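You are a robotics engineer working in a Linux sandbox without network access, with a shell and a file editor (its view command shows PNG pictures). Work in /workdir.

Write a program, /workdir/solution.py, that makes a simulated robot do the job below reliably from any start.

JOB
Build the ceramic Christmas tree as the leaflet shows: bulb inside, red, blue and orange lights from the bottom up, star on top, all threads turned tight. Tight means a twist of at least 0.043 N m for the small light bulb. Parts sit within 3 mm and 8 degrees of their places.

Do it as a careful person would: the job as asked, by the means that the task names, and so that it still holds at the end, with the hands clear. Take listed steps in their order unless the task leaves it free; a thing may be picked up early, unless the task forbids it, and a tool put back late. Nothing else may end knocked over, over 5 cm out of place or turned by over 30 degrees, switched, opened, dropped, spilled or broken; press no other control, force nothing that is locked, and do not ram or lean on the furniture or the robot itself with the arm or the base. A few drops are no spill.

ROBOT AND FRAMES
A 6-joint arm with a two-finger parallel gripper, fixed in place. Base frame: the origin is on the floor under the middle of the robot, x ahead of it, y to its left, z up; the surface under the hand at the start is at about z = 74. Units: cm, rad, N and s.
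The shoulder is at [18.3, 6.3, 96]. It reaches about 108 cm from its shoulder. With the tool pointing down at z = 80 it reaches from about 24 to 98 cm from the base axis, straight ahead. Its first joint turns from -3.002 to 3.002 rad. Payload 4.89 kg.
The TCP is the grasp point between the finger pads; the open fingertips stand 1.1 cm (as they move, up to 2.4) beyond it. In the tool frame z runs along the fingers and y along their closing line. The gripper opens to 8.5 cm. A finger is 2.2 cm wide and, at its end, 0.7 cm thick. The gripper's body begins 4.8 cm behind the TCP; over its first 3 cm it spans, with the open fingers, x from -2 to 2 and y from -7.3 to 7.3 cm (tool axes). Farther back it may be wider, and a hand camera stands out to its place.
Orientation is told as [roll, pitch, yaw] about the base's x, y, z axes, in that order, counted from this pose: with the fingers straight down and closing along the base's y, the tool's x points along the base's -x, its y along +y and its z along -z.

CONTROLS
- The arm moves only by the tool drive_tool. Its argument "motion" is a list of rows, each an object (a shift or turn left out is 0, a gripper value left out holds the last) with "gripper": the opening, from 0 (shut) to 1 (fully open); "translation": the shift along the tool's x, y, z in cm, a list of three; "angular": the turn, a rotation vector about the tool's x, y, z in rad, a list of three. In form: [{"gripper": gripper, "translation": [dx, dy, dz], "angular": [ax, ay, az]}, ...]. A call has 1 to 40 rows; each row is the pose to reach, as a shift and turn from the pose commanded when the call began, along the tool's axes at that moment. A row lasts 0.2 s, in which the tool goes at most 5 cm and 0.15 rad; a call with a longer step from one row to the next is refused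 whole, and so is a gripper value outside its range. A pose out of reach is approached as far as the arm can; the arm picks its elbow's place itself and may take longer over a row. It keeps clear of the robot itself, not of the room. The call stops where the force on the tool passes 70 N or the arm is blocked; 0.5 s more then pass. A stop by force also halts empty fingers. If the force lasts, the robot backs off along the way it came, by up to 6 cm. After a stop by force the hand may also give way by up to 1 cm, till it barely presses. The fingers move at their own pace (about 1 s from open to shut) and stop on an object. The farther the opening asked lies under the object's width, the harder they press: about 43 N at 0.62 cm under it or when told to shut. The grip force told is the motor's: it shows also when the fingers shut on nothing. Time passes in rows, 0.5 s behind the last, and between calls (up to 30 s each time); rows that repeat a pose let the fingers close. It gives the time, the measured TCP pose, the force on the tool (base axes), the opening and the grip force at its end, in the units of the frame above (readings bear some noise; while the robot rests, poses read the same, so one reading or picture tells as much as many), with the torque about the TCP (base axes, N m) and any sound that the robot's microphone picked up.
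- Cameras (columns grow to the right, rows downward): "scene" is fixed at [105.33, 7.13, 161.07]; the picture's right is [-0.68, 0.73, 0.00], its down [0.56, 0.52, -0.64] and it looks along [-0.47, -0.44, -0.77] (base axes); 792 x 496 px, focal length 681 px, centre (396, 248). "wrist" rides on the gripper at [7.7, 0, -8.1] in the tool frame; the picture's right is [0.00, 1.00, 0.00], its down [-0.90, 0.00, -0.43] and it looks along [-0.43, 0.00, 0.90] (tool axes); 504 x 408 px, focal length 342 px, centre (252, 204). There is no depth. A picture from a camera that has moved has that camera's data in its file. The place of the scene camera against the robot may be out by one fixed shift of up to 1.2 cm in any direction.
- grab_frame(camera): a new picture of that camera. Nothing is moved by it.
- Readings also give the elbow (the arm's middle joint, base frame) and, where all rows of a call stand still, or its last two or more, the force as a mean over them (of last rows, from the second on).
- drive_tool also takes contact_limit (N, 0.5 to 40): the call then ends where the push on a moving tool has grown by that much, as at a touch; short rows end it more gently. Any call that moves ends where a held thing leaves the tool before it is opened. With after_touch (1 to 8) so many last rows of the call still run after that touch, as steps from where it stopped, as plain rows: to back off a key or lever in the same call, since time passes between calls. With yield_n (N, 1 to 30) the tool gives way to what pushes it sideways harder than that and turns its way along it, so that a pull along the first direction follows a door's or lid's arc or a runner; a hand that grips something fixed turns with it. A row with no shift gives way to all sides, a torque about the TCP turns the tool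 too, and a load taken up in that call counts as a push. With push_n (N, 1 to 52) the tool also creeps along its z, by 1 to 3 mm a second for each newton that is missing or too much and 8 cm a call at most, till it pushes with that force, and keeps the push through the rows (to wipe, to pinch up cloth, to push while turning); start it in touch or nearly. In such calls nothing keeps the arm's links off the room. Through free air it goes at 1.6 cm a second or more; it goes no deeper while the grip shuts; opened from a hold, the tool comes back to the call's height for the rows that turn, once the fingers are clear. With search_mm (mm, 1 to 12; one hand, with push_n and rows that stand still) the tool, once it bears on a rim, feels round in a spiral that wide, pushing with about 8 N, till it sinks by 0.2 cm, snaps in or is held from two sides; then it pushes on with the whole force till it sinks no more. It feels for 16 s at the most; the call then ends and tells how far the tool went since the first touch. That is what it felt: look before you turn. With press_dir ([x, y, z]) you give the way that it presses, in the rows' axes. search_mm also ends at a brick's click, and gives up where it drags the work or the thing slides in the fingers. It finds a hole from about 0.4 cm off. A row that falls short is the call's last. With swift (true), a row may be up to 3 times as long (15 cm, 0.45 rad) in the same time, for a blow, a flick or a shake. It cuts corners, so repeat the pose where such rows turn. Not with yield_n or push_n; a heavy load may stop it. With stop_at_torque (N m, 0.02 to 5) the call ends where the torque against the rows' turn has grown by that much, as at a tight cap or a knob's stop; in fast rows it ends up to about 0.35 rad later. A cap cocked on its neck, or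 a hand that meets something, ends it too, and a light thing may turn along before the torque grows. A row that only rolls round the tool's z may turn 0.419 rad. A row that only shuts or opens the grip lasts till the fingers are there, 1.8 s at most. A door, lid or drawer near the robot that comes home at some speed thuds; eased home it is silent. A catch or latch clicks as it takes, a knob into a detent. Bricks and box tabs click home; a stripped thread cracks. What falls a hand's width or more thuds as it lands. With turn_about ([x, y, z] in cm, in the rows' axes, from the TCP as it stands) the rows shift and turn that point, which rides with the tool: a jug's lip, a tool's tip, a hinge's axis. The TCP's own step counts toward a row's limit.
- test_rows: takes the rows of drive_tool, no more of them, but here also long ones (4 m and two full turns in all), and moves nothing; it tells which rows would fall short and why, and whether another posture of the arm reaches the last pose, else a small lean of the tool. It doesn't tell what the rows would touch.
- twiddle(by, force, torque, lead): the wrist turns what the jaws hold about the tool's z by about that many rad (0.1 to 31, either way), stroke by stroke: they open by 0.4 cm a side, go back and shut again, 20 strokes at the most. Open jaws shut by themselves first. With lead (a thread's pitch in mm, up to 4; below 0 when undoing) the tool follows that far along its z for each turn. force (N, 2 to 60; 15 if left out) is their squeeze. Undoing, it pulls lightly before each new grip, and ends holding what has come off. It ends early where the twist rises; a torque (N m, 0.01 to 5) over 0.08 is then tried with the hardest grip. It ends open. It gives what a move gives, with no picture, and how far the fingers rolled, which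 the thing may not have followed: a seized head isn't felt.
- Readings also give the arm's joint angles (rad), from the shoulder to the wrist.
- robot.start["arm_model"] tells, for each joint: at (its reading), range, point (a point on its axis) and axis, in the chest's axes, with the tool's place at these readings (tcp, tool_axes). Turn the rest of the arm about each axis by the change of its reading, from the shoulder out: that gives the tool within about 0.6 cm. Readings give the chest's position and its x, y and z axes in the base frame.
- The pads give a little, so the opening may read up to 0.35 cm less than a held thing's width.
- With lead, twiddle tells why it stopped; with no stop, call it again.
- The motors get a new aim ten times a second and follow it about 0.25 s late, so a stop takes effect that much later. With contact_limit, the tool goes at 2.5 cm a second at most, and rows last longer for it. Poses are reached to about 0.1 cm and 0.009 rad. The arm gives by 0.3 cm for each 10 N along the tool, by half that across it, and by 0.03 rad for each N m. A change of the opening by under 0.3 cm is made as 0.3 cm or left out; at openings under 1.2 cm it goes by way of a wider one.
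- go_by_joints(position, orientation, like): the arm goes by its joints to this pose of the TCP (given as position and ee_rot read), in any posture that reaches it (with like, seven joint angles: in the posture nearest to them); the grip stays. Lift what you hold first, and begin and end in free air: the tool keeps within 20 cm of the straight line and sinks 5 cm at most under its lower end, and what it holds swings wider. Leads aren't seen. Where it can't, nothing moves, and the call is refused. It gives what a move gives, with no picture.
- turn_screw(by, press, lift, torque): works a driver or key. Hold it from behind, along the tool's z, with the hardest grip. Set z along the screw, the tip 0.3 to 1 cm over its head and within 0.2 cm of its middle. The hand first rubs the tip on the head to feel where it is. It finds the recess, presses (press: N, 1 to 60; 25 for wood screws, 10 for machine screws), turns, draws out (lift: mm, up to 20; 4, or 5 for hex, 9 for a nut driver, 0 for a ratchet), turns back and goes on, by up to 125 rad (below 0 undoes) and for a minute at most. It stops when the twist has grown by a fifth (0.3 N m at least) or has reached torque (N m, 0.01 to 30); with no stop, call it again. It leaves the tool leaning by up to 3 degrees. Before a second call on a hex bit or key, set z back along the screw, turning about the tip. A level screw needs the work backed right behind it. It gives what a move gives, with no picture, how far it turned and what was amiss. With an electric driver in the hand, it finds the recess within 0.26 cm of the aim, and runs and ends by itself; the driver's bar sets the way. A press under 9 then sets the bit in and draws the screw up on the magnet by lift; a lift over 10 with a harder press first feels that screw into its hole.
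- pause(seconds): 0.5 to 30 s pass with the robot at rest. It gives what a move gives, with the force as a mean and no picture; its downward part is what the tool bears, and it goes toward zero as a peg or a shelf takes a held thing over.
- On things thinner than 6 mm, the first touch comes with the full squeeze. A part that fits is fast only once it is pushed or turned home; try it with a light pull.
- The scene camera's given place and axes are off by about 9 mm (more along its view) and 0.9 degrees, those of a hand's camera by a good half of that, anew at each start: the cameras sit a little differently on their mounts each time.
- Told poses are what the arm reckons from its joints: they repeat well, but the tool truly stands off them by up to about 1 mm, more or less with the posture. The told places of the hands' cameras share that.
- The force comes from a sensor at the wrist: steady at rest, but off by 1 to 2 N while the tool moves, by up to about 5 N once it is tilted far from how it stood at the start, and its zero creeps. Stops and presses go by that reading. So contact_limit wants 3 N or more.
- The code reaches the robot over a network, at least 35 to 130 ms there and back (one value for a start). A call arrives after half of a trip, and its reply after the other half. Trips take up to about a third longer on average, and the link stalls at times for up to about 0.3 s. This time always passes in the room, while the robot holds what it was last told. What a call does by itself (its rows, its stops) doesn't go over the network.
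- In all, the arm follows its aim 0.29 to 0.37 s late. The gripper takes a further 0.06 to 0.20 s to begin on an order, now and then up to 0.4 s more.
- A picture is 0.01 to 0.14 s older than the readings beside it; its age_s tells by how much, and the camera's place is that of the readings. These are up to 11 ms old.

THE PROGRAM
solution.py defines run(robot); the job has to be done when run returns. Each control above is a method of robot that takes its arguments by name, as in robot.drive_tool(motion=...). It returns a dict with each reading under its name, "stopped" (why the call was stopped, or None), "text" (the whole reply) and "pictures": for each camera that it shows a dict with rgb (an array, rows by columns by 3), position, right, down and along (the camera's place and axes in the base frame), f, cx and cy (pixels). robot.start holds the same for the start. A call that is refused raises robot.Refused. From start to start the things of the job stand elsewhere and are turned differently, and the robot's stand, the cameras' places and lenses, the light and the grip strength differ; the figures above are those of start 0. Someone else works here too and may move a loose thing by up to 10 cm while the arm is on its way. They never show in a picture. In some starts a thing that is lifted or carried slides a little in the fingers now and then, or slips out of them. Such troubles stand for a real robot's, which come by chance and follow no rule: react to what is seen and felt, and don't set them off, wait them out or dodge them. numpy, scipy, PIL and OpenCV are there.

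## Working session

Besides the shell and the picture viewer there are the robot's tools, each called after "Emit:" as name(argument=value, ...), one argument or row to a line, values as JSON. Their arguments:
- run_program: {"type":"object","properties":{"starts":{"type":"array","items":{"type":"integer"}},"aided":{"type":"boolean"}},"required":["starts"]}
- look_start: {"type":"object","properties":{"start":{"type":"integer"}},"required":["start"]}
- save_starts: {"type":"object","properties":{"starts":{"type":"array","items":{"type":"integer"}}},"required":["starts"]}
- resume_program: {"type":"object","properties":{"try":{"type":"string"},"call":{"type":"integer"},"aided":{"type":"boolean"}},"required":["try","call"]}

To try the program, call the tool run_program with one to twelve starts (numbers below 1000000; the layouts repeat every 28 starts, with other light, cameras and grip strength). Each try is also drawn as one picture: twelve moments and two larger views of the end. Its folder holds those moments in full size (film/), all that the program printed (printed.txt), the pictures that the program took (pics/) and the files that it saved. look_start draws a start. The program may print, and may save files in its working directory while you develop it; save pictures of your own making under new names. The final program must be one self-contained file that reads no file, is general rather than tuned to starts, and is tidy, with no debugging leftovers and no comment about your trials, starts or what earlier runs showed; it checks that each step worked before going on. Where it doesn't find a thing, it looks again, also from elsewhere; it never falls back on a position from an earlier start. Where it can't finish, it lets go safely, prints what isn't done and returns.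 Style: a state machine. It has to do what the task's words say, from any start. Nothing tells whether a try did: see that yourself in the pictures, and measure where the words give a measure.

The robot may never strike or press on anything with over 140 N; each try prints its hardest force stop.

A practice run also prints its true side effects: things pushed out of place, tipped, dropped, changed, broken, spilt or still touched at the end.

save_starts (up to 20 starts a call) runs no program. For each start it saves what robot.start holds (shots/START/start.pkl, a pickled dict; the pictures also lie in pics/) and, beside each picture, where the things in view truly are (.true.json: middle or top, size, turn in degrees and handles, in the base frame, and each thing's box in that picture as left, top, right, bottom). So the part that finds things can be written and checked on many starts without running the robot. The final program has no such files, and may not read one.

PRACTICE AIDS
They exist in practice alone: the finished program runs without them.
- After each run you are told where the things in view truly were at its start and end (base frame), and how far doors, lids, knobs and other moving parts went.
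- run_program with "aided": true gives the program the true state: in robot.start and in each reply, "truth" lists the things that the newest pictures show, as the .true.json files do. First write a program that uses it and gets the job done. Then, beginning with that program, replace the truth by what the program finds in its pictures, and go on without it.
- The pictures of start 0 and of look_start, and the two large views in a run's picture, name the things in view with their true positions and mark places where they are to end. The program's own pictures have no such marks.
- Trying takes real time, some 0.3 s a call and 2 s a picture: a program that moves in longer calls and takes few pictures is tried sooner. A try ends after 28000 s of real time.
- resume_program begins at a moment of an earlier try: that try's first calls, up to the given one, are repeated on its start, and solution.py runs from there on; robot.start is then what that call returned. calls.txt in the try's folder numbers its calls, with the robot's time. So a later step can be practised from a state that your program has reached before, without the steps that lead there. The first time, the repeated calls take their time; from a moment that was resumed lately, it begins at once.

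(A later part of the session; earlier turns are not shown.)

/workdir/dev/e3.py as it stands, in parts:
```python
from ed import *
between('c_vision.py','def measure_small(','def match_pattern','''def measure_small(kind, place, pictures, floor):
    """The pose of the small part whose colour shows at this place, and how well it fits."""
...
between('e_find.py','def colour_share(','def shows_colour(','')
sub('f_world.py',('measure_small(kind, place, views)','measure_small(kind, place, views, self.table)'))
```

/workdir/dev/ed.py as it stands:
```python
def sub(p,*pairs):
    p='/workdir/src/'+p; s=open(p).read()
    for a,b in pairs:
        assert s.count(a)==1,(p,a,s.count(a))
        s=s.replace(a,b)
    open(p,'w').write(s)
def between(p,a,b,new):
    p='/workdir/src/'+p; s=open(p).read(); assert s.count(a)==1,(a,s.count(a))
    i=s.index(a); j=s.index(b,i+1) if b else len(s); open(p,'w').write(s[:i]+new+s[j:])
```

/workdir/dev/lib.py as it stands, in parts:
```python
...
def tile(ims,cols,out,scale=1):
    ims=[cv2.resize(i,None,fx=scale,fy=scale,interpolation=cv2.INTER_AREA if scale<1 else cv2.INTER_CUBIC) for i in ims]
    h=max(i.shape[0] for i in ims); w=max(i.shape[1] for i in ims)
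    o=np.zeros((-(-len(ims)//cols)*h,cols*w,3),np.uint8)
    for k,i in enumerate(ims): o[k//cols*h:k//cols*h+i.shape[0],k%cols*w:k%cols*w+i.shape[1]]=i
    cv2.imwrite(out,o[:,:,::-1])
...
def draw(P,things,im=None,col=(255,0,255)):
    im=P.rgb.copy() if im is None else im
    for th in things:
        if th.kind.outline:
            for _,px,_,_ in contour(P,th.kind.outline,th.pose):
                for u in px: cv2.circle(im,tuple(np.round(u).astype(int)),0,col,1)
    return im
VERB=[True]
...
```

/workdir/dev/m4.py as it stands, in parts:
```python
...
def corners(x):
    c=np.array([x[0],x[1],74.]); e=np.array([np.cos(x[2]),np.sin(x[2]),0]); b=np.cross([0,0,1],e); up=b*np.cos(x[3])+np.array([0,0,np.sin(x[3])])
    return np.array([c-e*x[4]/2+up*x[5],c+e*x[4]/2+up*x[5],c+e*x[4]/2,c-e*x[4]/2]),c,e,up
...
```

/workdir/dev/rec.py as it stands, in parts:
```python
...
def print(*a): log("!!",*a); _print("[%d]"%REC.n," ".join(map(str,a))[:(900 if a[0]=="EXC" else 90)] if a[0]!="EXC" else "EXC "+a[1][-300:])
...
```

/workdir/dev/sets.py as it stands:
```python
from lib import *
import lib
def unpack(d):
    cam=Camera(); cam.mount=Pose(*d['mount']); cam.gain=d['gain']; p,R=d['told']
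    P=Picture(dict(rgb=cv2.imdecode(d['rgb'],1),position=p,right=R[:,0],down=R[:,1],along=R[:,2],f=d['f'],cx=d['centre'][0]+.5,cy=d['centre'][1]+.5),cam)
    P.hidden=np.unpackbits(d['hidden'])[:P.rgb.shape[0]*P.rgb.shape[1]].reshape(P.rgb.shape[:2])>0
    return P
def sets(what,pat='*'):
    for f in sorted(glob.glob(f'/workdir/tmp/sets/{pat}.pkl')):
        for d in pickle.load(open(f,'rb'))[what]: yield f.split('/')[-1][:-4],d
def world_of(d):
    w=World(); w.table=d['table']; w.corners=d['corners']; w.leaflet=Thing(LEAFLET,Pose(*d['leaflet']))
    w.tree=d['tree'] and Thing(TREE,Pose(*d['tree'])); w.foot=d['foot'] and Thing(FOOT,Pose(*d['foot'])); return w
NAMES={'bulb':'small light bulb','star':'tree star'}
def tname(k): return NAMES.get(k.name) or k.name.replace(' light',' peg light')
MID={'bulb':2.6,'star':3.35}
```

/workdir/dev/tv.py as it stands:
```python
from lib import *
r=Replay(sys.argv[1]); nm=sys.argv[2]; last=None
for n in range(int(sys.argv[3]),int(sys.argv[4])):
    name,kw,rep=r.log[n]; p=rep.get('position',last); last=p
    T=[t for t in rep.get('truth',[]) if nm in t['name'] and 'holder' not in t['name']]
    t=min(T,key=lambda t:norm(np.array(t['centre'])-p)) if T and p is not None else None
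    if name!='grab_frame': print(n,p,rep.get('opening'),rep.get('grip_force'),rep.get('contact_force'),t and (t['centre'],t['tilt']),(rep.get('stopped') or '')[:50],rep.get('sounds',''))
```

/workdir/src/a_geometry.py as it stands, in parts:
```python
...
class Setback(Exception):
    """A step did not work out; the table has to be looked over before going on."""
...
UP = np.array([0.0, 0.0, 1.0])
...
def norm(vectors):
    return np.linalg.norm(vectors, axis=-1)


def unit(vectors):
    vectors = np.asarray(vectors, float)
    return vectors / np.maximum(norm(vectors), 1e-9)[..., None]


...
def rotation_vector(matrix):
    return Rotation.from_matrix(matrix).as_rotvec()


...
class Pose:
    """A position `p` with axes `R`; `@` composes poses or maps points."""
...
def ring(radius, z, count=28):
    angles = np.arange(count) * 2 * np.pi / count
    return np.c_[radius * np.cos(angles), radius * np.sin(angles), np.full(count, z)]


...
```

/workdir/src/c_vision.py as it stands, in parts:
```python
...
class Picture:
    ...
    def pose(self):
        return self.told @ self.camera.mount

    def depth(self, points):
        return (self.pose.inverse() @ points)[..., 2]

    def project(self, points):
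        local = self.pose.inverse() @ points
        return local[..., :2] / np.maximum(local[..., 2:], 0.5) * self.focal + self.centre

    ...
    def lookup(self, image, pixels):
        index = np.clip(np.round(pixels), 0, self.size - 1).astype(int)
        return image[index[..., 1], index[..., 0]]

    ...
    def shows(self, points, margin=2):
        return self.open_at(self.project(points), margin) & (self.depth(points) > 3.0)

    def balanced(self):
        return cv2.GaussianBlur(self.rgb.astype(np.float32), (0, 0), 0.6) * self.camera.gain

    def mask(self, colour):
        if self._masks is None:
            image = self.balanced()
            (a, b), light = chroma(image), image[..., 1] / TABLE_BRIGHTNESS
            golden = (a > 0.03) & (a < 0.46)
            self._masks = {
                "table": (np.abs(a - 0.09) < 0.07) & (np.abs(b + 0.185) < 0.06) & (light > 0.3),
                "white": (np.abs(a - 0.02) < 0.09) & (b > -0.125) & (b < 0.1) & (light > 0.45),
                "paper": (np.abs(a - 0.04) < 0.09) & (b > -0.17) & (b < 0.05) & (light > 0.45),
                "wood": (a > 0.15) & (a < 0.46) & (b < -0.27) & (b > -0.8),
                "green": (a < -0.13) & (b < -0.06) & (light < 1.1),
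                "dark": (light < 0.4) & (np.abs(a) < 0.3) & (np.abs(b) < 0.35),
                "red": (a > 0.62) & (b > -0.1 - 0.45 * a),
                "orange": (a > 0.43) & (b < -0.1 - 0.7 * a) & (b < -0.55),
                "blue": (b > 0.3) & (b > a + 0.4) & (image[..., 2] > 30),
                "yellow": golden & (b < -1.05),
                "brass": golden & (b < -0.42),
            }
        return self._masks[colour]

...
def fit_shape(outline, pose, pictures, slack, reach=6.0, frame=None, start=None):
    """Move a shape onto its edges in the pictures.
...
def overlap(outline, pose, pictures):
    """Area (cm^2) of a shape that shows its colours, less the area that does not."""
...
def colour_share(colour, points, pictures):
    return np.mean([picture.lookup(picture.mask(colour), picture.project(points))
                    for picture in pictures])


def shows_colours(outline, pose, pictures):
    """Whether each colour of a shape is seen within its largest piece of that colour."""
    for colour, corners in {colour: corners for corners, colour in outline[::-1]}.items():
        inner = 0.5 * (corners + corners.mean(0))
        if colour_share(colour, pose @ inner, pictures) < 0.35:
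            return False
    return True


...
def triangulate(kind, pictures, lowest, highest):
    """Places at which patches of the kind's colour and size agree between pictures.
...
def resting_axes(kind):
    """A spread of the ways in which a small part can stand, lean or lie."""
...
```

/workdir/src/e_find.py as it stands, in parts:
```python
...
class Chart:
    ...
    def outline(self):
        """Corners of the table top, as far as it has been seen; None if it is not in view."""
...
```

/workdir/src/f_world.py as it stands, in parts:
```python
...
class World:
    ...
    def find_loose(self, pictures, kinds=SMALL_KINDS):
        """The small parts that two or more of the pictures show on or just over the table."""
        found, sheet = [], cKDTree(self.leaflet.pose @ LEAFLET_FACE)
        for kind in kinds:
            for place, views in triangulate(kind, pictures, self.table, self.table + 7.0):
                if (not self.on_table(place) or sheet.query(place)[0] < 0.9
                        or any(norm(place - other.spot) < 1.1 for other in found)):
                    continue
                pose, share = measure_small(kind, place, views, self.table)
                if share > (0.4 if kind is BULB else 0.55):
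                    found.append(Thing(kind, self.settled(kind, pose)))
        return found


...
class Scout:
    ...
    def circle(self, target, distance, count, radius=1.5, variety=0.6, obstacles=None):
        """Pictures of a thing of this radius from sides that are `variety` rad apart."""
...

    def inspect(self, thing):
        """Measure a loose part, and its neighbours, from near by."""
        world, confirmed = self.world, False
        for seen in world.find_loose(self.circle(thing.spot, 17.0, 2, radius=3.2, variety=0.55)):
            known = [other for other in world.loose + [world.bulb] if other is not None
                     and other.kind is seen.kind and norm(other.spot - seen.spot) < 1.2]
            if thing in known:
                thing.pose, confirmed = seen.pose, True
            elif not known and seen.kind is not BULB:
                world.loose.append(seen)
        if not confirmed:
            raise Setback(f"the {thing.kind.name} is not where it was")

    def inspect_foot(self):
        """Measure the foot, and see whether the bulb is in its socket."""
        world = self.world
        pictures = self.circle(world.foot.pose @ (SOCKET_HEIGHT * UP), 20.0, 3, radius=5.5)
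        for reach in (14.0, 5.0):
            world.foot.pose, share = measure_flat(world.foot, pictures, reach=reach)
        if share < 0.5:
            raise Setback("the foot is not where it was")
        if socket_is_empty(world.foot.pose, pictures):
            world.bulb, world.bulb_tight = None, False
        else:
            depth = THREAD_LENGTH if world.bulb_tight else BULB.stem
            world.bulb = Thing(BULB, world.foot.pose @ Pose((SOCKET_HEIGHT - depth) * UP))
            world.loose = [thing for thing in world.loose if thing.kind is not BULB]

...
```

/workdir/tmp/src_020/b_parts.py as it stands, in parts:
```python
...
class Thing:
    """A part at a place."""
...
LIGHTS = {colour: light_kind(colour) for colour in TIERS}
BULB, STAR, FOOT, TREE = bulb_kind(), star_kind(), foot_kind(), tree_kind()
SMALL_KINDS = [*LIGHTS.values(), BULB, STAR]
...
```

```bash
cd /workdir/dev; cat > q10.py <<'E'
from sets import *
ims=[]
for pat,n,kind,at in (('020_start7',45,STAR,(44.8,-55.7,78.5)),('020_start9',44,STAR,(50.6,-63.3,78.5)),('020_start3',158,LIGHTS['orange'],(31.6,-63.2,76))):
  for run,d in sets('loose',pat):
    if d['n']!=n: continue
    pics=[unpack(p) for p in d['pics']]
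    for place,views in triangulate(kind,pics,74,81):
        if norm(place-at)>2: continue
        shown=[P for P in pics if P.shows(place,6)]
        print(run,place,len(views),len(shown),'%.2f'%colour_share(kind.colour,place[None],shown))
        views=sorted(views,key=lambda P:P.depth(place))[:3]
        gs=[Pose(place-kind.spot*R[:,2],R) for R in resting_axes(kind)]
        gs.sort(key=lambda g:-overlap(kind.outline,g,views))
        for g in gs[:4]:
            p,s=fit_shape(kind.outline,g,views,(0.5,0.5,0.5,0.4,0.4,.4),8.0,Pose(place,g.R))
            print('  ',g.axis,'->',p.axis,'%.2f yaw %.0f'%(s,np.degrees(p.yaw)),shows_colours(kind.outline,p,views))
        for P in views:
            u=np.clip(P.project(place).astype(int),70,[434,338]); sl=np.s_[u[1]-70:u[1]+70,u[0]-70:u[0]+70]
            ims.append(np.vstack([P.rgb[sl],np.dstack([P.mask(kind.colour),P.mask('brass'),P.mask('brass')]).astype(np.uint8)[sl]*255]))
tile(ims,10,'/tmp/a.png',1.2)
E
python q10.py
```

```text
020_start7 [ 44.87 -55.61  78.21] 6 10 0.90
   [0. 0. 1.] -> [0.   0.02 1.  ] 0.79 yaw 1 False
   [0. 0. 1.] -> [-0.    0.02  1.  ] 0.77 yaw -179 False
   [0. 0. 1.] -> [-0.    0.02  1.  ] 0.78 yaw 1 False
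   [0. 0. 1.] -> [-0.    0.01  1.  ] 0.78 yaw 1 False
020_start9 [ 50.45 -63.28  77.83] 7 9 1.00
   [0. 0. 1.] -> [0.   0.01 1.  ] 0.80 yaw 165 False
   [0. 0. 1.] -> [0.   0.02 1.  ] 0.80 yaw -16 False
   [0. 0. 1.] -> [0.   0.01 1.  ] 0.81 yaw 165 False
   [0. 0. 1.] -> [-0.1   0.04  0.99] 0.31 yaw 96 True
020_start3 [ 31.41 -63.21  76.2 ] 2 7 0.14
   [-0.56  0.    0.83] -> [-0.52 -0.13  0.85] 0.97 yaw -85 True
   [-0.4  -0.4   0.83] -> [-0.46 -0.19  0.87] 1.00 yaw -51 True
   [0. 0. 1.] -> [-0.35 -0.15  0.93] 0.93 yaw -1 True
   [-0.4   0.4   0.83] -> [-0.51 -0.12  0.85] 0.93 yaw -123 True
```

View /tmp/a.png

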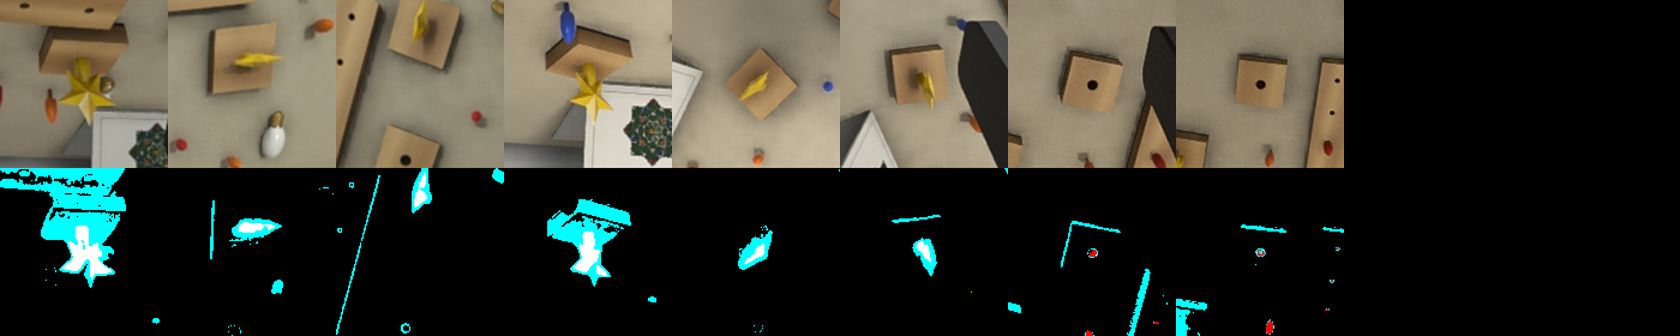

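```bash
cd /workdir/dev; python - <<'E'
from sets import *
a=[];h=[]
for run,d in sets('loose'):
    if len(d['pics'])<5: continue
    for p in d['pics'][::3]:
        P=unpack(p); im=P.balanced()
        for t in d['truth']:
            if t['name']=='orange peg light' and P.shows(np.array(t['centre'])+0.2*UP,6) and P.lookup(P.mask('orange'),P.project(np.array(t['centre'])+0.2*UP)): a.append(P.lookup(im,P.project(np.array(t['centre'])+0.2*UP)))
            if t['name']=='bulb holder' or ('holder' in t['name'] and 'bulb' in t['name']):
                c=np.array(t['centre'])+UP
                if P.shows(c,6): h.append(P.lookup(im,P.project(c)))
print(np.percentile(np.array(a),[0,1,5,50],axis=0)); print(np.percentile(np.array(h),[5,50,80,90],axis=0) if h else {t['name'] for t in d['truth']})
E
```

```text
[[ 80.71  38.12   6.88]
 [102.8   49.73   9.15]
 [128.38  62.35  13.26]
 [172.16  84.75  27.48]]
[[17.84  9.73  2.79]
 [31.79 22.8  12.36]
 [51.31 33.15 19.79]
 [55.68 38.71 22.24]]
```

```bash
cd /workdir/dev; cat > e4.py <<'E'
from ed import *
sub('c_vision.py',('''    for colour, corners in {colour: corners for corners, colour in outline[::-1]}.items():
        inner = 0.5 * (corners + corners.mean(0))
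        if colour_share(colour, pose @ inner, pictures) < 0.35:
            return False
    return True
''','''    for colour in {colour for _, colour in outline}:
        inner = np.array([corners.mean(0) for corners, other in outline if other == colour])
        if colour_share(colour, (pose @ inner)[:, None] + ring(0.12, 0.0, 5), pictures) < 0.3:
            return False
    return True
'''),('is seen within its largest piece of that colour','is seen in the middle of its pieces'),
('(b < -0.55),','(b < -0.55) & (image[..., 0] > 70),'))
sub('f_world.py',('share > (0.4 if kind is BULB else 0.55)','share > (0.65 if kind in LIGHTS.values() else 0.55)'))
between('f_world.py','    def inspect(self, thing):','    def inspect_foot','''    def inspect(self, thing):
        """Measure a loose part, and its neighbours, from near by; False if it has moved."""
        world, before = self.world, thing.spot
        others = [other for other in world.loose + [world.bulb] if other not in (None, thing)]
        fresh = [seen for seen in world.find_loose(self.circle(before, 17.0, 2, 3.2, 0.55))
                 if not any(other.kind is seen.kind and norm(other.spot - seen.spot) < 1.2
                            for other in others)]
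        same = min((seen for seen in fresh if seen.kind is thing.kind), default=None,
                   key=lambda seen: norm(seen.spot - before))
        if same is None:
            raise Setback(f"the {thing.kind.name} is not where it was")
        thing.pose = same.pose
        world.loose += [seen for seen in fresh if seen is not same and seen.kind is not BULB]
        return norm(thing.spot - before) < 1.0

''')
E
python e4.py; python ev1.py; cat > ev2.py <<'E'
from sets import *
K={k.name:k for k in SMALL_KINDS}; VERB[0]=False
for run,d in sets('held'):
    k=K[d['kind']]; P=unpack(d['pic']); known=Pose(*d['known']); hand=Pose(*d['hand']); mid=MID.get(k.name,1.9)*UP
    T=[t for t in d['truth'] if t['name']==tname(k)]
    if not T: continue
    t=min(T,key=lambda t:norm(t['centre']-known@mid))
    pivot=known@(k.grip_at*UP); sight,side=unit(pivot-P.pose.p),hand.R[:,1]
    fr=Pose(pivot,np.c_[unit(np.cross(side,sight)),side,sight])
    p1,s1=fit_shape(k.outline,known,[P],(0.1,0.05)+(1e-4,)*4,6.0,fr)
    p2,s2=fit_shape(k.outline,known,[P],(0.3,0.05,1e-4,1e-4,0.15,1e-4),10.0,fr)
    H=np.c_[np.cross(side,UP),side,UP]
    e0=(t['centre']-known@mid)@H; turn=rotation_vector(p2.R@known.R.T)@side
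    if k.name[-1]!='t' or s1<0.8 or abs(turn)>0.06 or t['tilt']>2 or norm(e0)>0.22:
        print(run[2:],d['n'],k.name[:4],d['lean'],'op %.2f'%d['op'],'true',e0,t['tilt'],'| s1 %.2f'%s1,((p1.p-known.p)@fr.R)[:2],'| s2 %.2f turn %.0f'%(s2,np.degrees(turn)),((p2@(k.grip_at*UP)-pivot)@fr.R)[:1])
E
python ev2.py
```

```text
light 0 203 err [0.09 0.16 0.25] share [0.82 0.9  0.99]
light 1 332 err [0.1  0.2  0.27] share [0.73 0.89 0.98]
bulb 0 25 err [0.09 0.23 0.3 ] share [0.72 0.74 0.84]
bulb 1 25 err [0.1  0.26 0.31] share [0.66 0.72 0.88]
star 0 9 err [0.08 0.16 0.17] share [0.65 0.67 0.78]
star 1 30 err [0.08 0.23 0.28] share [0.63 0.72 0.81]
9_start0 65 blue 0.4 op 1.24 true [ 0.1  -0.04 -0.22] 0 | s1 0.85 [ 0.13 -0.04] | s2 0.88 turn -3 [0.14]
9_start0 155 bulb 0.85 op 2.19 true [ 0.11 -0.03 -0.04] 0 | s1 0.59 [ 0.01 -0.03] | s2 0.69 turn 6 [-0.04]
9_start0 252 red  0.25 op 1.28 true [0.05 0.01 0.01] 1 | s1 0.73 [-0.04 -0.03] | s2 0.73 turn -1 [-0.04]
9_start0 274 red  0.25 op 1.28 true [-0.1  -0.02  0.06] 0 | s1 0.72 [-0.05  0.02] | s2 0.75 turn 1 [-0.05]
9_start0 295 red  0.12 op 1.28 true [-0.06  0.05  0.03] 0 | s1 0.79 [-0.11  0.04] | s2 0.81 turn 0 [-0.11]
9_start0 315 blue 0.25 op 1.24 true [ 0.15  0.04 -0.02] 1 | s1 0.76 [-0.06 -0.01] | s2 0.77 turn 1 [-0.07]
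9_start17 149 bulb 0.85 op 2.21 true [-0.13 -0.01 -0.14] 1 | s1 0.47 [0.06 0.  ] | s2 0.61 turn 5 [0.01]
9_start23 148 bulb 0.85 op 2.12 true [-0.    0.08 -0.03] 0 | s1 0.52 [-0.03  0.03] | s2 0.66 turn 5 [-0.08]
9_start23 220 red  0.25 op 1.24 true [-0.04 -0.01 -0.  ] 1 | s1 0.71 [-0.03 -0.  ] | s2 0.72 turn 0 [-0.03]
9_start23 241 red  0.25 op 1.24 true [-0.12  0.05 -0.05] 1 | s1 0.61 [-0.02  0.02] | s2 0.62 turn -1 [-0.01]
9_start23 264 red  0.25 op 1.29 true [ 0.03 -0.1  -0.02] 1 | s1 0.67 [ 0.02 -0.05] | s2 0.70 turn -0 [0.02]
9_start25 87 red  0.4 op 1.25 true [-0.07 -0.07 -0.01] 1 | s1 0.77 [-0.    0.03] | s2 0.81 turn -2 [0.]
9_start25 110 bulb 0.85 op 2.20 true [-0.07  0.04 -0.1 ] 0 | s1 0.48 [0.01 0.09] | s2 0.62 turn 5 [-0.04]
9_start25 183 red  0.25 op 1.25 true [-0.01  0.02 -0.01] 0 | s1 0.60 [-0.04  0.03] | s2 0.60 turn -0 [-0.04]
9_start25 203 red  0.25 op 1.28 true [-0.01 -0.02  0.04] 0 | s1 0.69 [-0.04  0.02] | s2 0.68 turn -0 [-0.04]
9_start4 141 bulb 0.85 op 2.20 true [-0.06  0.07 -0.08] 1 | s1 0.50 [ 0.06 -0.1 ] | s2 0.48 turn 7 [-0.02]
9_start4 292 red  0.25 op 1.30 true [ 0.03  0.01 -0.07] 0 | s1 0.71 [-0.04  0.03] | s2 0.72 turn -1 [-0.04]
9_start8 128 bulb 0.85 op 2.20 true [-0.06  0.16 -0.05] 0 | s1 0.53 [ 0.08 -0.  ] | s2 0.67 turn 7 [0.03]
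9_start8 198 red  0.25 op 1.29 true [-0.    0.09  0.01] 0 | s1 0.74 [ 0.02 -0.02] | s2 0.73 turn -0 [0.02]
9_start8 219 red  0.25 op 1.29 true [-0.14  0.06  0.06] 1 | s1 0.77 [-0.06 -0.02] | s2 0.75 turn -1 [-0.06]
9_start8 261 red  0.85 op 1.23 true [-0.11  0.09 -0.04] 1 | s1 0.73 [-0.02  0.01] | s2 0.74 turn 4 [-0.03]
0_start10 124 bulb 0.85 op 2.20 true [0.01 0.01 1.47] 180 | s1 0.16 [ 0.05 -0.04] | s2 0.16 turn 3 [0.11]
0_start10 186 bulb 0.85 op 2.16 true [-0.03  0.03  1.46] 180 | s1 0.13 [ 0.08 -0.02] | s2 0.17 turn 7 [0.08]
0_start10 296 bulb 0.85 op 2.12 true [0.05 0.04 0.02] 1 | s1 0.56 [-0.01  0.03] | s2 0.64 turn 5 [-0.05]
0_start11 86 bulb 1.0 op 2.21 true [0.1  0.05 0.01] 0 | s1 0.47 [-0.07 -0.01] | s2 0.53 turn 6 [-0.1]
0_start11 180 red  0.25 op 1.24 true [0.04 0.06 0.01] 1 | s1 0.79 [-0.03 -0.05] | s2 0.82 turn -1 [-0.03]
0_start11 203 red  0.25 op 1.24 true [-0.    0.02 -0.14] 0 | s1 0.76 [0.04 0.05] | s2 0.76 turn -0 [0.04]
0_start11 252 blue 0.25 op 1.29 true [0.05 0.01 0.02] 0 | s1 0.77 [-0.09 -0.07] | s2 0.77 turn 1 [-0.09]
0_start11 275 blue 0.25 op 1.29 true [ 0.06 -0.05  0.06] 1 | s1 0.76 [-0.04 -0.01] | s2 0.78 turn 0 [-0.04]
0_start11 297 blue 0.12 op 1.29 true [-0.01 -0.05 -0.04] 0 | s1 0.70 [0.01 0.04] | s2 0.71 turn 1 [0.01]
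0_start11 322 blue 0.12 op 1.29 true [-0.02 -0.02  0.02] 0 | s1 0.59 [-0.04 -0.  ] | s2 0.60 turn 0 [-0.04]
0_start11 343 oran 0.12 op 1.29 true [ 0.05 -0.01  0.07] 0 | s1 0.77 [-0.05 -0.05] | s2 0.77 turn -0 [-0.05]
0_start11 366 oran 0.12 op 1.29 true [0.04 0.03 0.09] 1 | s1 0.79 [-0.01  0.02] | s2 0.79 turn 0 [-0.01]
0_start11 386 oran 0.12 op 1.29 true [-0.09  0.06  0.05] 0 | s1 0.74 [ 0.   -0.04] | s2 0.75 turn -0 [0.01]
0_start11 408 oran 0.12 op 1.24 true [-0.07  0.05  0.07] 0 | s1 0.74 [-0.05  0.05] | s2 0.71 turn 0 [-0.06]
0_start11 445 star 0.0 op 1.15 true [0.05 0.   0.1 ] 1 | s1 0.69 [-0.03 -0.05] | s2 0.67 turn 1 [-0.06]
0_start18 206 bulb 0.85 op 2.11 true [ 0.02 -0.02 -0.14] 0 | s1 0.47 [0.09 0.01] | s2 0.57 turn 6 [0.03]
0_start18 282 red  0.25 op 1.29 true [-0.04  0.02  0.05] 2 | s1 0.66 [-0.08  0.06] | s2 0.68 turn 0 [-0.08]
0_start18 303 red  0.25 op 1.25 true [-0.07 -0.   -0.01] 1 | s1 0.68 [ 0.01 -0.03] | s2 0.66 turn 0 [0.01]
0_start18 323 red  0.25 op 1.25 true [-0.02  0.03  0.03] 1 | s1 0.63 [-0.06  0.01] | s2 0.62 turn -1 [-0.07]
0_start18 371 blue 0.25 op 1.29 true [-0.03 -0.04  0.05] 2 | s1 0.40 [-0.06  0.03] | s2 0.40 turn 1 [-0.07]
0_start18 392 blue 0.25 op 1.25 true [-0.12  0.01 -0.02] 1 | s1 0.44 [ 0.01 -0.03] | s2 0.38 turn -0 [0.01]
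0_start18 415 blue 0.12 op 1.29 true [-0.07 -0.01  0.06] 0 | s1 0.38 [-0.06 -0.  ] | s2 0.40 turn -0 [-0.06]
0_start18 439 blue 0.12 op 1.25 true [-0.12 -0.02 -0.01] 0 | s1 0.47 [ 0.06 -0.01] | s2 0.47 turn 1 [0.07]
0_start18 465 oran 0.12 op 1.25 true [ 0.02 -0.01  0.08] 0 | s1 0.73 [-0.05  0.03] | s2 0.71 turn 1 [-0.06]
0_start18 490 oran 0.12 op 1.25 true [-0.04  0.    0.01] 0 | s1 0.62 [-0.08  0.03] | s2 0.67 turn 1 [-0.08]
0_start18 512 oran 0.12 op 1.29 true [-0.01 -0.01 -0.04] 1 | s1 0.62 [0.01 0.  ] | s2 0.62 turn 1 [0.]
0_start18 533 oran 0.12 op 1.29 true [-0.01  0.   -0.04] 1 | s1 0.63 [-0.02 -0.02] | s2 0.60 turn 0 [-0.02]
0_start18 563 star 0.0 op 1.17 true [ 0.03 -0.08  0.09] 5 | s1 0.38 [-0.21  0.12] | s2 0.49 turn -3 [-0.29]
0_start18 571 star 0.0 op 1.17 true [-0.19 -0.23  0.01] 5 | s1 0.49 [-0.16  0.02] | s2 0.47 turn -2 [-0.15]
0_start18 578 star 0.0 op 1.17 true [-0.31 -0.23 -0.1 ] 5 | s1 0.44 [ 0.04 -0.03] | s2 0.45 turn -7 [0.16]
0_start18 585 star 0.0 op 1.17 true [-0.26 -0.14 -0.07] 5 | s1 0.45 [-0.01  0.02] | s2 0.45 turn -2 [-0.01]
0_start18 592 star 0.0 op 1.17 true [-0.3  -0.15 -0.08] 5 | s1 0.48 [-0.01  0.01] | s2 0.47 turn -2 [-0.01]
0_start18 599 star 0.0 op 1.17 true [-0.32 -0.29 -0.1 ] 6 | s1 0.44 [ 0.04 -0.02] | s2 0.44 turn -2 [0.01]
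0_start18 611 star 0.0 op 1.17 true [-0.28 -0.27 -0.1 ] 6 | s1 0.43 [ 0.   -0.01] | s2 0.45 turn -7 [0.11]
0_start18 618 star 0.0 op 1.17 true [-0.3  -0.23 -0.12] 6 | s1 0.42 [-0.04  0.03] | s2 0.40 turn -2 [-0.08]
0_start18 625 star 0.0 op 1.17 true [-0.29 -0.23 -0.1 ] 6 | s1 0.42 [ 0.01 -0.01] | s2 0.40 turn -6 [0.09]
0_start18 632 star 0.0 op 1.17 true [-0.25 -0.23 -0.08] 6 | s1 0.45 [0.01 0.02] | s2 0.42 turn -3 [-0.04]
0_start18 640 star 0.0 op 1.17 true [-0.25 -0.21 -0.08] 6 | s1 0.44 [-0.   -0.01] | s2 0.45 turn -3 [-0.03]
0_start18 647 star 0.0 op 1.17 true [-0.25 -0.24 -0.08] 6 | s1 0.43 [ 0.01 -0.01] | s2 0.36 turn -3 [-0.04]
0_start18 659 star 0.0 op 1.17 true [-0.19 -0.27 -0.06] 10 | s1 0.16 [-0.08  0.1 ] | s2 0.28 turn -6 [-0.3]
0_start18 666 star 0.0 op 1.17 true [-0.27 -0.38 -0.03] 9 | s1 0.31 [ 0.03 -0.08] | s2 0.27 turn -12 [-0.02]
0_start18 673 star 0.0 op 1.17 true [-0.27 -0.33 -0.03] 9 | s1 0.24 [ 0.1  -0.03] | s2 0.34 turn -14 [0.02]
0_start18 681 star 0.0 op 1.17 true [-0.19 -0.31  0.04] 9 | s1 0.27 [ 0.   -0.04] | s2 0.20 turn -17 [0.23]
0_start18 689 star 0.0 op 1.17 true [-0.2  -0.27  0.05] 9 | s1 0.29 [-0.03  0.02] | s2 0.26 turn -18 [0.09]
0_start18 696 star 0.0 op 1.17 true [-0.22 -0.27 -0.05] 9 | s1 0.31 [-0.03  0.03] | s2 0.28 turn -13 [-0.11]
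0_start18 704 star 0.0 op 1.17 true [-0.27 -0.33 -0.02] 9 | s1 0.32 [-0.  0.] | s2 0.23 turn -15 [0.01]
0_start18 711 star 0.0 op 1.17 true [-0.26 -0.26 -0.01] 9 | s1 0.34 [-0.08  0.02] | s2 0.22 turn -12 [0.01]
0_start18 723 star 0.0 op 1.17 true [-0.32 -0.3  -0.05] 9 | s1 0.34 [-0.04  0.01] | s2 0.26 turn -17 [0.24]
0_start18 730 star 0.0 op 1.17 true [-0.35 -0.38 -0.11] 9 | s1 0.33 [-0.02 -0.  ] | s2 0.34 turn -10 [-0.1]
0_start18 737 star 0.0 op 1.17 true [-0.45 -0.33 -0.06] 9 | s1 0.33 [ 0.03 -0.01] | s2 0.31 turn -11 [-0.06]
0_start18 745 star 0.0 op 1.17 true [-0.43 -0.31 -0.13] 9 | s1 0.39 [-0.01  0.02] | s2 0.33 turn -10 [-0.08]
0_start18 752 star 0.0 op 1.17 true [-0.4  -0.27 -0.11] 9 | s1 0.30 [0.02 0.02] | s2 0.34 turn -19 [0.12]
0_start18 759 star 0.0 op 1.17 true [-0.33 -0.3  -0.09] 9 | s1 0.29 [-0.    0.02] | s2 0.29 turn -10 [-0.06]
0_start3 251 bulb 0.85 op 2.12 true [-0.07 -0.02 -0.1 ] 0 | s1 0.59 [0.06 0.05] | s2 0.70 turn 6 [-0.]
0_start3 325 red  0.25 op 1.25 true [-0.14 -0.01  0.06] 1 | s1 0.68 [-0.03  0.02] | s2 0.72 turn -1 [-0.03]
0_start3 345 red  0.25 op 1.28 true [-0.08 -0.03  0.06] 0 | s1 0.58 [0.02 0.04] | s2 0.60 turn -1 [0.02]
0_start3 367 red  0.12 op 1.28 true [0.   0.02 0.03] 0 | s1 0.66 [-0.   -0.05] | s2 0.67 turn -0 [-0.]
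0_start3 388 red  0.12 op 1.28 true [0.02 0.05 0.04] 2 | s1 0.78 [0.01 0.  ] | s2 0.71 turn -1 [0.02]
0_start3 410 blue 0.25 op 1.25 true [-0.12 -0.08  0.08] 1 | s1 0.49 [-0.01  0.01] | s2 0.46 turn -1 [-0.]
0_start3 430 blue 0.25 op 1.28 true [-0.16  0.07  0.02] 1 | s1 0.59 [-0.02  0.02] | s2 0.59 turn -0 [-0.02]
0_start3 452 blue 0.25 op 1.25 true [-0.09  0.02  0.13] 1 | s1 0.61 [-0.   -0.05] | s2 0.61 turn 1 [-0.]
0_start3 479 blue 0.12 op 1.28 true [-0.01  0.01 -0.  ] 0 | s1 0.60 [0.05 0.03] | s2 0.64 turn 1 [0.05]
0_start3 502 oran 0.12 op 1.25 true [-0.09 -0.02  0.03] 0 | s1 0.72 [-0.02  0.01] | s2 0.71 turn -1 [-0.02]
0_start3 522 oran 0.12 op 1.25 true [-0.05  0.05  0.02] 0 | s1 0.72 [-0.02 -0.06] | s2 0.73 turn -0 [-0.02]
0_start3 542 oran 0.12 op 1.28 true [-0.03 -0.07  0.  ] 0 | s1 0.64 [0.04 0.04] | s2 0.62 turn -0 [0.05]
0_start3 562 oran 0.12 op 1.25 true [-0.07 -0.02 -0.02] 0 | s1 0.73 [ 0.09 -0.03] | s2 0.74 turn 0 [0.09]
0_start3 595 star 0.0 op 1.16 true [-0.17 -0.02 -0.  ] 0 | s1 0.72 [-0.04  0.01] | s2 0.74 turn 3 [-0.05]
0_start7 140 bulb 0.85 op 2.13 true [ 0.01  0.03 -0.07] 0 | s1 0.62 [0.06 0.01] | s2 0.64 turn 5 [0.01]
0_start7 217 red  0.25 op 1.27 true [ 0.03 -0.04  0.06] 0 | s1 0.73 [-0.04  0.02] | s2 0.72 turn -1 [-0.04]
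0_start7 241 red  0.25 op 1.27 true [-0.01  0.02  0.03] 0 | s1 0.70 [-0.    0.01] | s2 0.70 turn -0 [-0.]
0_start7 262 red  0.25 op 1.24 true [-0.07  0.02  0.05] 0 | s1 0.71 [-0.07 -0.02] | s2 0.70 turn 0 [-0.07]
0_start7 283 red  0.12 op 1.27 true [ 0.1  -0.    0.04] 0 | s1 0.77 [-0.08 -0.01] | s2 0.78 turn 1 [-0.08]
0_start7 303 blue 0.25 op 1.27 true [ 0.04 -0.01  0.04] 0 | s1 0.63 [-0.05 -0.01] | s2 0.63 turn 1 [-0.06]
0_start7 329 blue 0.25 op 1.24 true [-0.01  0.    0.1 ] 0 | s1 0.67 [-0.01  0.  ] | s2 0.64 turn -0 [-0.01]
0_start7 350 blue 0.12 op 1.27 true [-0.   -0.02  0.05] 0 | s1 0.65 [-0.04 -0.03] | s2 0.68 turn 0 [-0.04]
0_start7 375 blue 0.12 op 1.24 true [-0.02  0.01  0.01] 0 | s1 0.67 [ 0.01 -0.05] | s2 0.68 turn 1 [0.01]
0_start7 395 oran 0.12 op 1.24 true [ 0.02 -0.05  0.  ] 0 | s1 0.73 [-0.01  0.02] | s2 0.73 turn -1 [-0.01]
0_start7 420 oran 0.12 op 1.24 true [-0.01 -0.05  0.05] 0 | s1 0.71 [-0.07 -0.01] | s2 0.70 turn 1 [-0.07]
0_start7 440 oran 0.12 op 1.27 true [-0.01 -0.06  0.02] 0 | s1 0.64 [ 0.07 -0.03] | s2 0.67 turn 1 [0.07]
0_start7 461 oran 0.12 op 1.24 true [ 0.02 -0.04  0.06] 0 | s1 0.65 [-0.04 -0.02] | s2 0.63 turn 1 [-0.05]
0_start7 489 star 0.0 op 1.16 true [-0.02  0.04  0.15] 0 | s1 0.75 [-0.08  0.01] | s2 0.74 turn -1 [-0.06]
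0_start9 65 bulb 1.0 op 2.19 true [0.01 0.01 0.  ] 0 | s1 0.42 [-0.03  0.02] | s2 0.47 turn 6 [-0.05]
0_start9 138 red  0.25 op 1.29 true [0.08 0.01 0.04] 1 | s1 0.70 [-0.    0.05] | s2 0.70 turn -1 [-0.]
0_start9 158 red  0.25 op 1.23 true [-0.03  0.05  0.02] 0 | s1 0.65 [-0.02 -0.01] | s2 0.66 turn -1 [-0.02]
0_start9 180 red  0.25 op 1.23 true [0.05 0.01 0.06] 0 | s1 0.73 [-0.09  0.08] | s2 0.72 turn -1 [-0.09]
0_start9 203 red  0.12 op 1.23 true [-0.05 -0.03  0.03] 0 | s1 0.69 [-0.07  0.01] | s2 0.69 turn -1 [-0.07]
0_start9 223 blue 0.25 op 1.23 true [0.05 0.04 0.03] 0 | s1 0.67 [-0.07 -0.  ] | s2 0.63 turn -1 [-0.06]
0_start9 247 blue 0.25 op 1.29 true [ 0.04 -0.02  0.07] 1 | s1 0.54 [-0.05  0.04] | s2 0.54 turn -0 [-0.05]
0_start9 270 blue 0.25 op 1.23 true [-0.   -0.04  0.01] 0 | s1 0.68 [-0.05  0.04] | s2 0.67 turn 0 [-0.05]
0_start9 294 blue 0.12 op 1.29 true [-0.    0.02  0.11] 0 | s1 0.60 [-0.13 -0.01] | s2 0.59 turn -0 [-0.13]
0_start9 316 oran 0.12 op 1.23 true [0.09 0.08 0.08] 0 | s1 0.61 [-0.04  0.03] | s2 0.59 turn -1 [-0.04]
0_start9 338 oran 0.12 op 1.29 true [0.02 0.03 0.05] 0 | s1 0.68 [-0.05  0.06] | s2 0.70 turn -0 [-0.05]
0_start9 359 oran 0.12 op 1.23 true [ 0.05 -0.02  0.08] 0 | s1 0.61 [-0.1   0.01] | s2 0.59 turn 0 [-0.1]
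0_start9 380 oran 0.12 op 1.23 true [0.06 0.01 0.02] 0 | s1 0.77 [-0.1   0.06] | s2 0.77 turn 0 [-0.1]
0_start9 408 star 0.0 op 1.17 true [0.11 0.06 0.13] 1 | s1 0.55 [-0.09  0.02] | s2 0.62 turn 4 [-0.17]
```

```bash
cd /workdir/dev; python tr.py 020 | grep -v "bulb" | cut -c1-150; python tv.py 020_start18 "tree star" 552 570 | cut -c1-130; grep "insert star" ../runs/020_start18/log.txt | cut -c1-100 | head -14; python - <<'E'
from sets import *
ims=[]
for run,d in sets('held'):
    if (run,d['n']) in (('020_start18',563),('020_start18',666),('020_start3',595),('020_start9',408)):
        P=unpack(d['pic']); im=draw(P,[Thing(STAR,Pose(*d['known']))]); ims.append(im[130:400,150:354])
tile(ims,4,'/tmp/a.png',1.8)
E
```

```text
== 020_start1
== 020_start10
   [284] new ceramic tree foot [ 59.2 -62.8  76.8] tilt 0
== 020_start11
== 020_start18
== 020_start3
== 020_start6
== 020_start7
== 020_start9
552 [44.94, -62.6, 86.84] 2.15 0.1 [-0.2, 0.8, 0.0] ([45.0, -63.1, 78.1], 0)  
553 [45.01, -63.09, 85.84] 2.15 0.1 [-0.8, 0.7, -0.3] ([45.0, -63.1, 78.1], 0)  
555 [45.05, -63.01, 84.43] 2.15 0.1 [-0.7, 0.4, -0.1] ([45.0, -63.1, 78.1], 0)  
556 [44.98, -63.11, 84.42] 2.15 0.0 [-0.9, 0.3, -0.2] ([45.0, -63.1, 78.1], 0)  
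557 [45.0, -63.1, 84.54] 2.15 0.0 [-1.2, 0.3, -0.4] ([45.0, -63.1, 78.1], 0)  
558 [45.05, -63.07, 80.32] 2.15 0.1 [-0.8, 0.3, 0.1] ([45.0, -63.1, 78.1], 0)  
559 [45.05, -63.08, 80.33] 1.17 22.2 [-0.7, 0.3, 0.0] ([45.0, -63.1, 78.2], 1)  
560 [45.05, -63.09, 81.62] 1.17 22.9 [-0.5, 0.7, -0.4] ([45.0, -63.1, 79.5], 1)  
561 [45.02, -63.03, 85.83] 1.17 22.5 [-0.7, 0.8, -0.3] ([44.9, -63.0, 83.7], 1)  
562 [64.15, -50.93, 105.35] 1.17 22.4 [-0.9, 0.3, -0.1] ([64.1, -51.0, 103.2], 5)  
564 [64.03, -51.02, 103.69] 1.17 22.6 [-0.7, 0.5, -0.1] ([63.9, -51.1, 101.6], 5)  
565 [64.03, -50.94, 103.68] 1.17 22.1 [-0.7, 0.0, 0.0] ([63.9, -51.0, 101.6], 5)  
566 [64.04, -50.92, 102.96] 1.17 22.1 [-0.4, 0.3, 0.7] ([63.9, -51.0, 100.8], 5) stopped in row 8: the force on the tool changed b
567 [64.03, -50.92, 103.16] 1.17 22.8 [-0.9, 0.4, -0.4] ([63.9, -51.0, 101.0], 5)  
568 [64.01, -50.93, 102.97] 1.17 21.9 [-0.6, 0.3, 0.2] ([63.9, -51.0, 100.8], 5) stopped in row 5: the force on the tool changed b
569 [64.0, -50.91, 105.33] 1.17 22.2 [-0.7, 0.7, -0.7] ([63.9, -51.0, 103.2], 5)  
[568] insert star lean 0.0 miss [0. 0.] sunk 0.11/1.25 now [-0.01  0.03] tilt 0.00 F [-0.6  0.3  0.2
[575] insert star lean 0.0 miss [0. 0.] sunk 0.02/1.25 now [ 0.04 -0.05] tilt 0.00 F [-0.5  0.7  0.9
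[582] insert star lean 0.0 miss [0.17 0.  ] sunk 0.08/1.25 now [0.14 0.  ] tilt 0.00 F [-0.7  0.3  0
[589] insert star lean 0.0 miss [0.   0.17] sunk 0.04/1.25 now [0.05 0.19] tilt 0.00 F [-0.4  0.5  0
[596] insert star lean 0.0 miss [-0.17  0.  ] sunk 0.02/1.25 now [-0.15 -0.03] tilt 0.00 F [-0.4  0.
[608] insert star lean 0.0 miss [-0.   -0.17] sunk 0.06/1.25 now [ 0.05 -0.1 ] tilt 0.00 F [-0.1  0.
[615] insert star lean 0.0 miss [0.36 0.  ] sunk 0.21/1.25 now [0.39 0.02] tilt 0.00 F [0.1 0.6 0.7]
[622] insert star lean 0.0 miss [0.22 0.28] sunk 0.03/1.25 now [0.23 0.23] tilt 0.00 F [-0.1  0.5  0
[629] insert star lean 0.0 miss [-0.08  0.35] sunk 0.01/1.25 now [-0.09  0.31] tilt 0.00 F [-0.8  0.
[637] insert star lean 0.0 miss [-0.32  0.16] sunk 0.01/1.25 now [-0.36  0.16] tilt 0.00 F [-0.4  0.
[644] insert star lean 0.0 miss [-0.32 -0.16] sunk 0.04/1.25 now [-0.28 -0.17] tilt 0.00 F [-0.4  0.
[656] insert star lean 0.0 miss [-0.08 -0.35] sunk 0.12/1.25 now [-0.03 -0.42] tilt 0.00 F [-0.6  0.
[663] insert star lean 0.0 miss [ 0.22 -0.28] sunk 0.07/1.25 now [ 0.26 -0.35] tilt 0.00 F [-0.4  0.
[670] insert star lean 0.0 miss [0. 0.] sunk -0.06/1.25 now [-0.05 -0.05] tilt 0.00 F [-0.4  0.7  0.
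```

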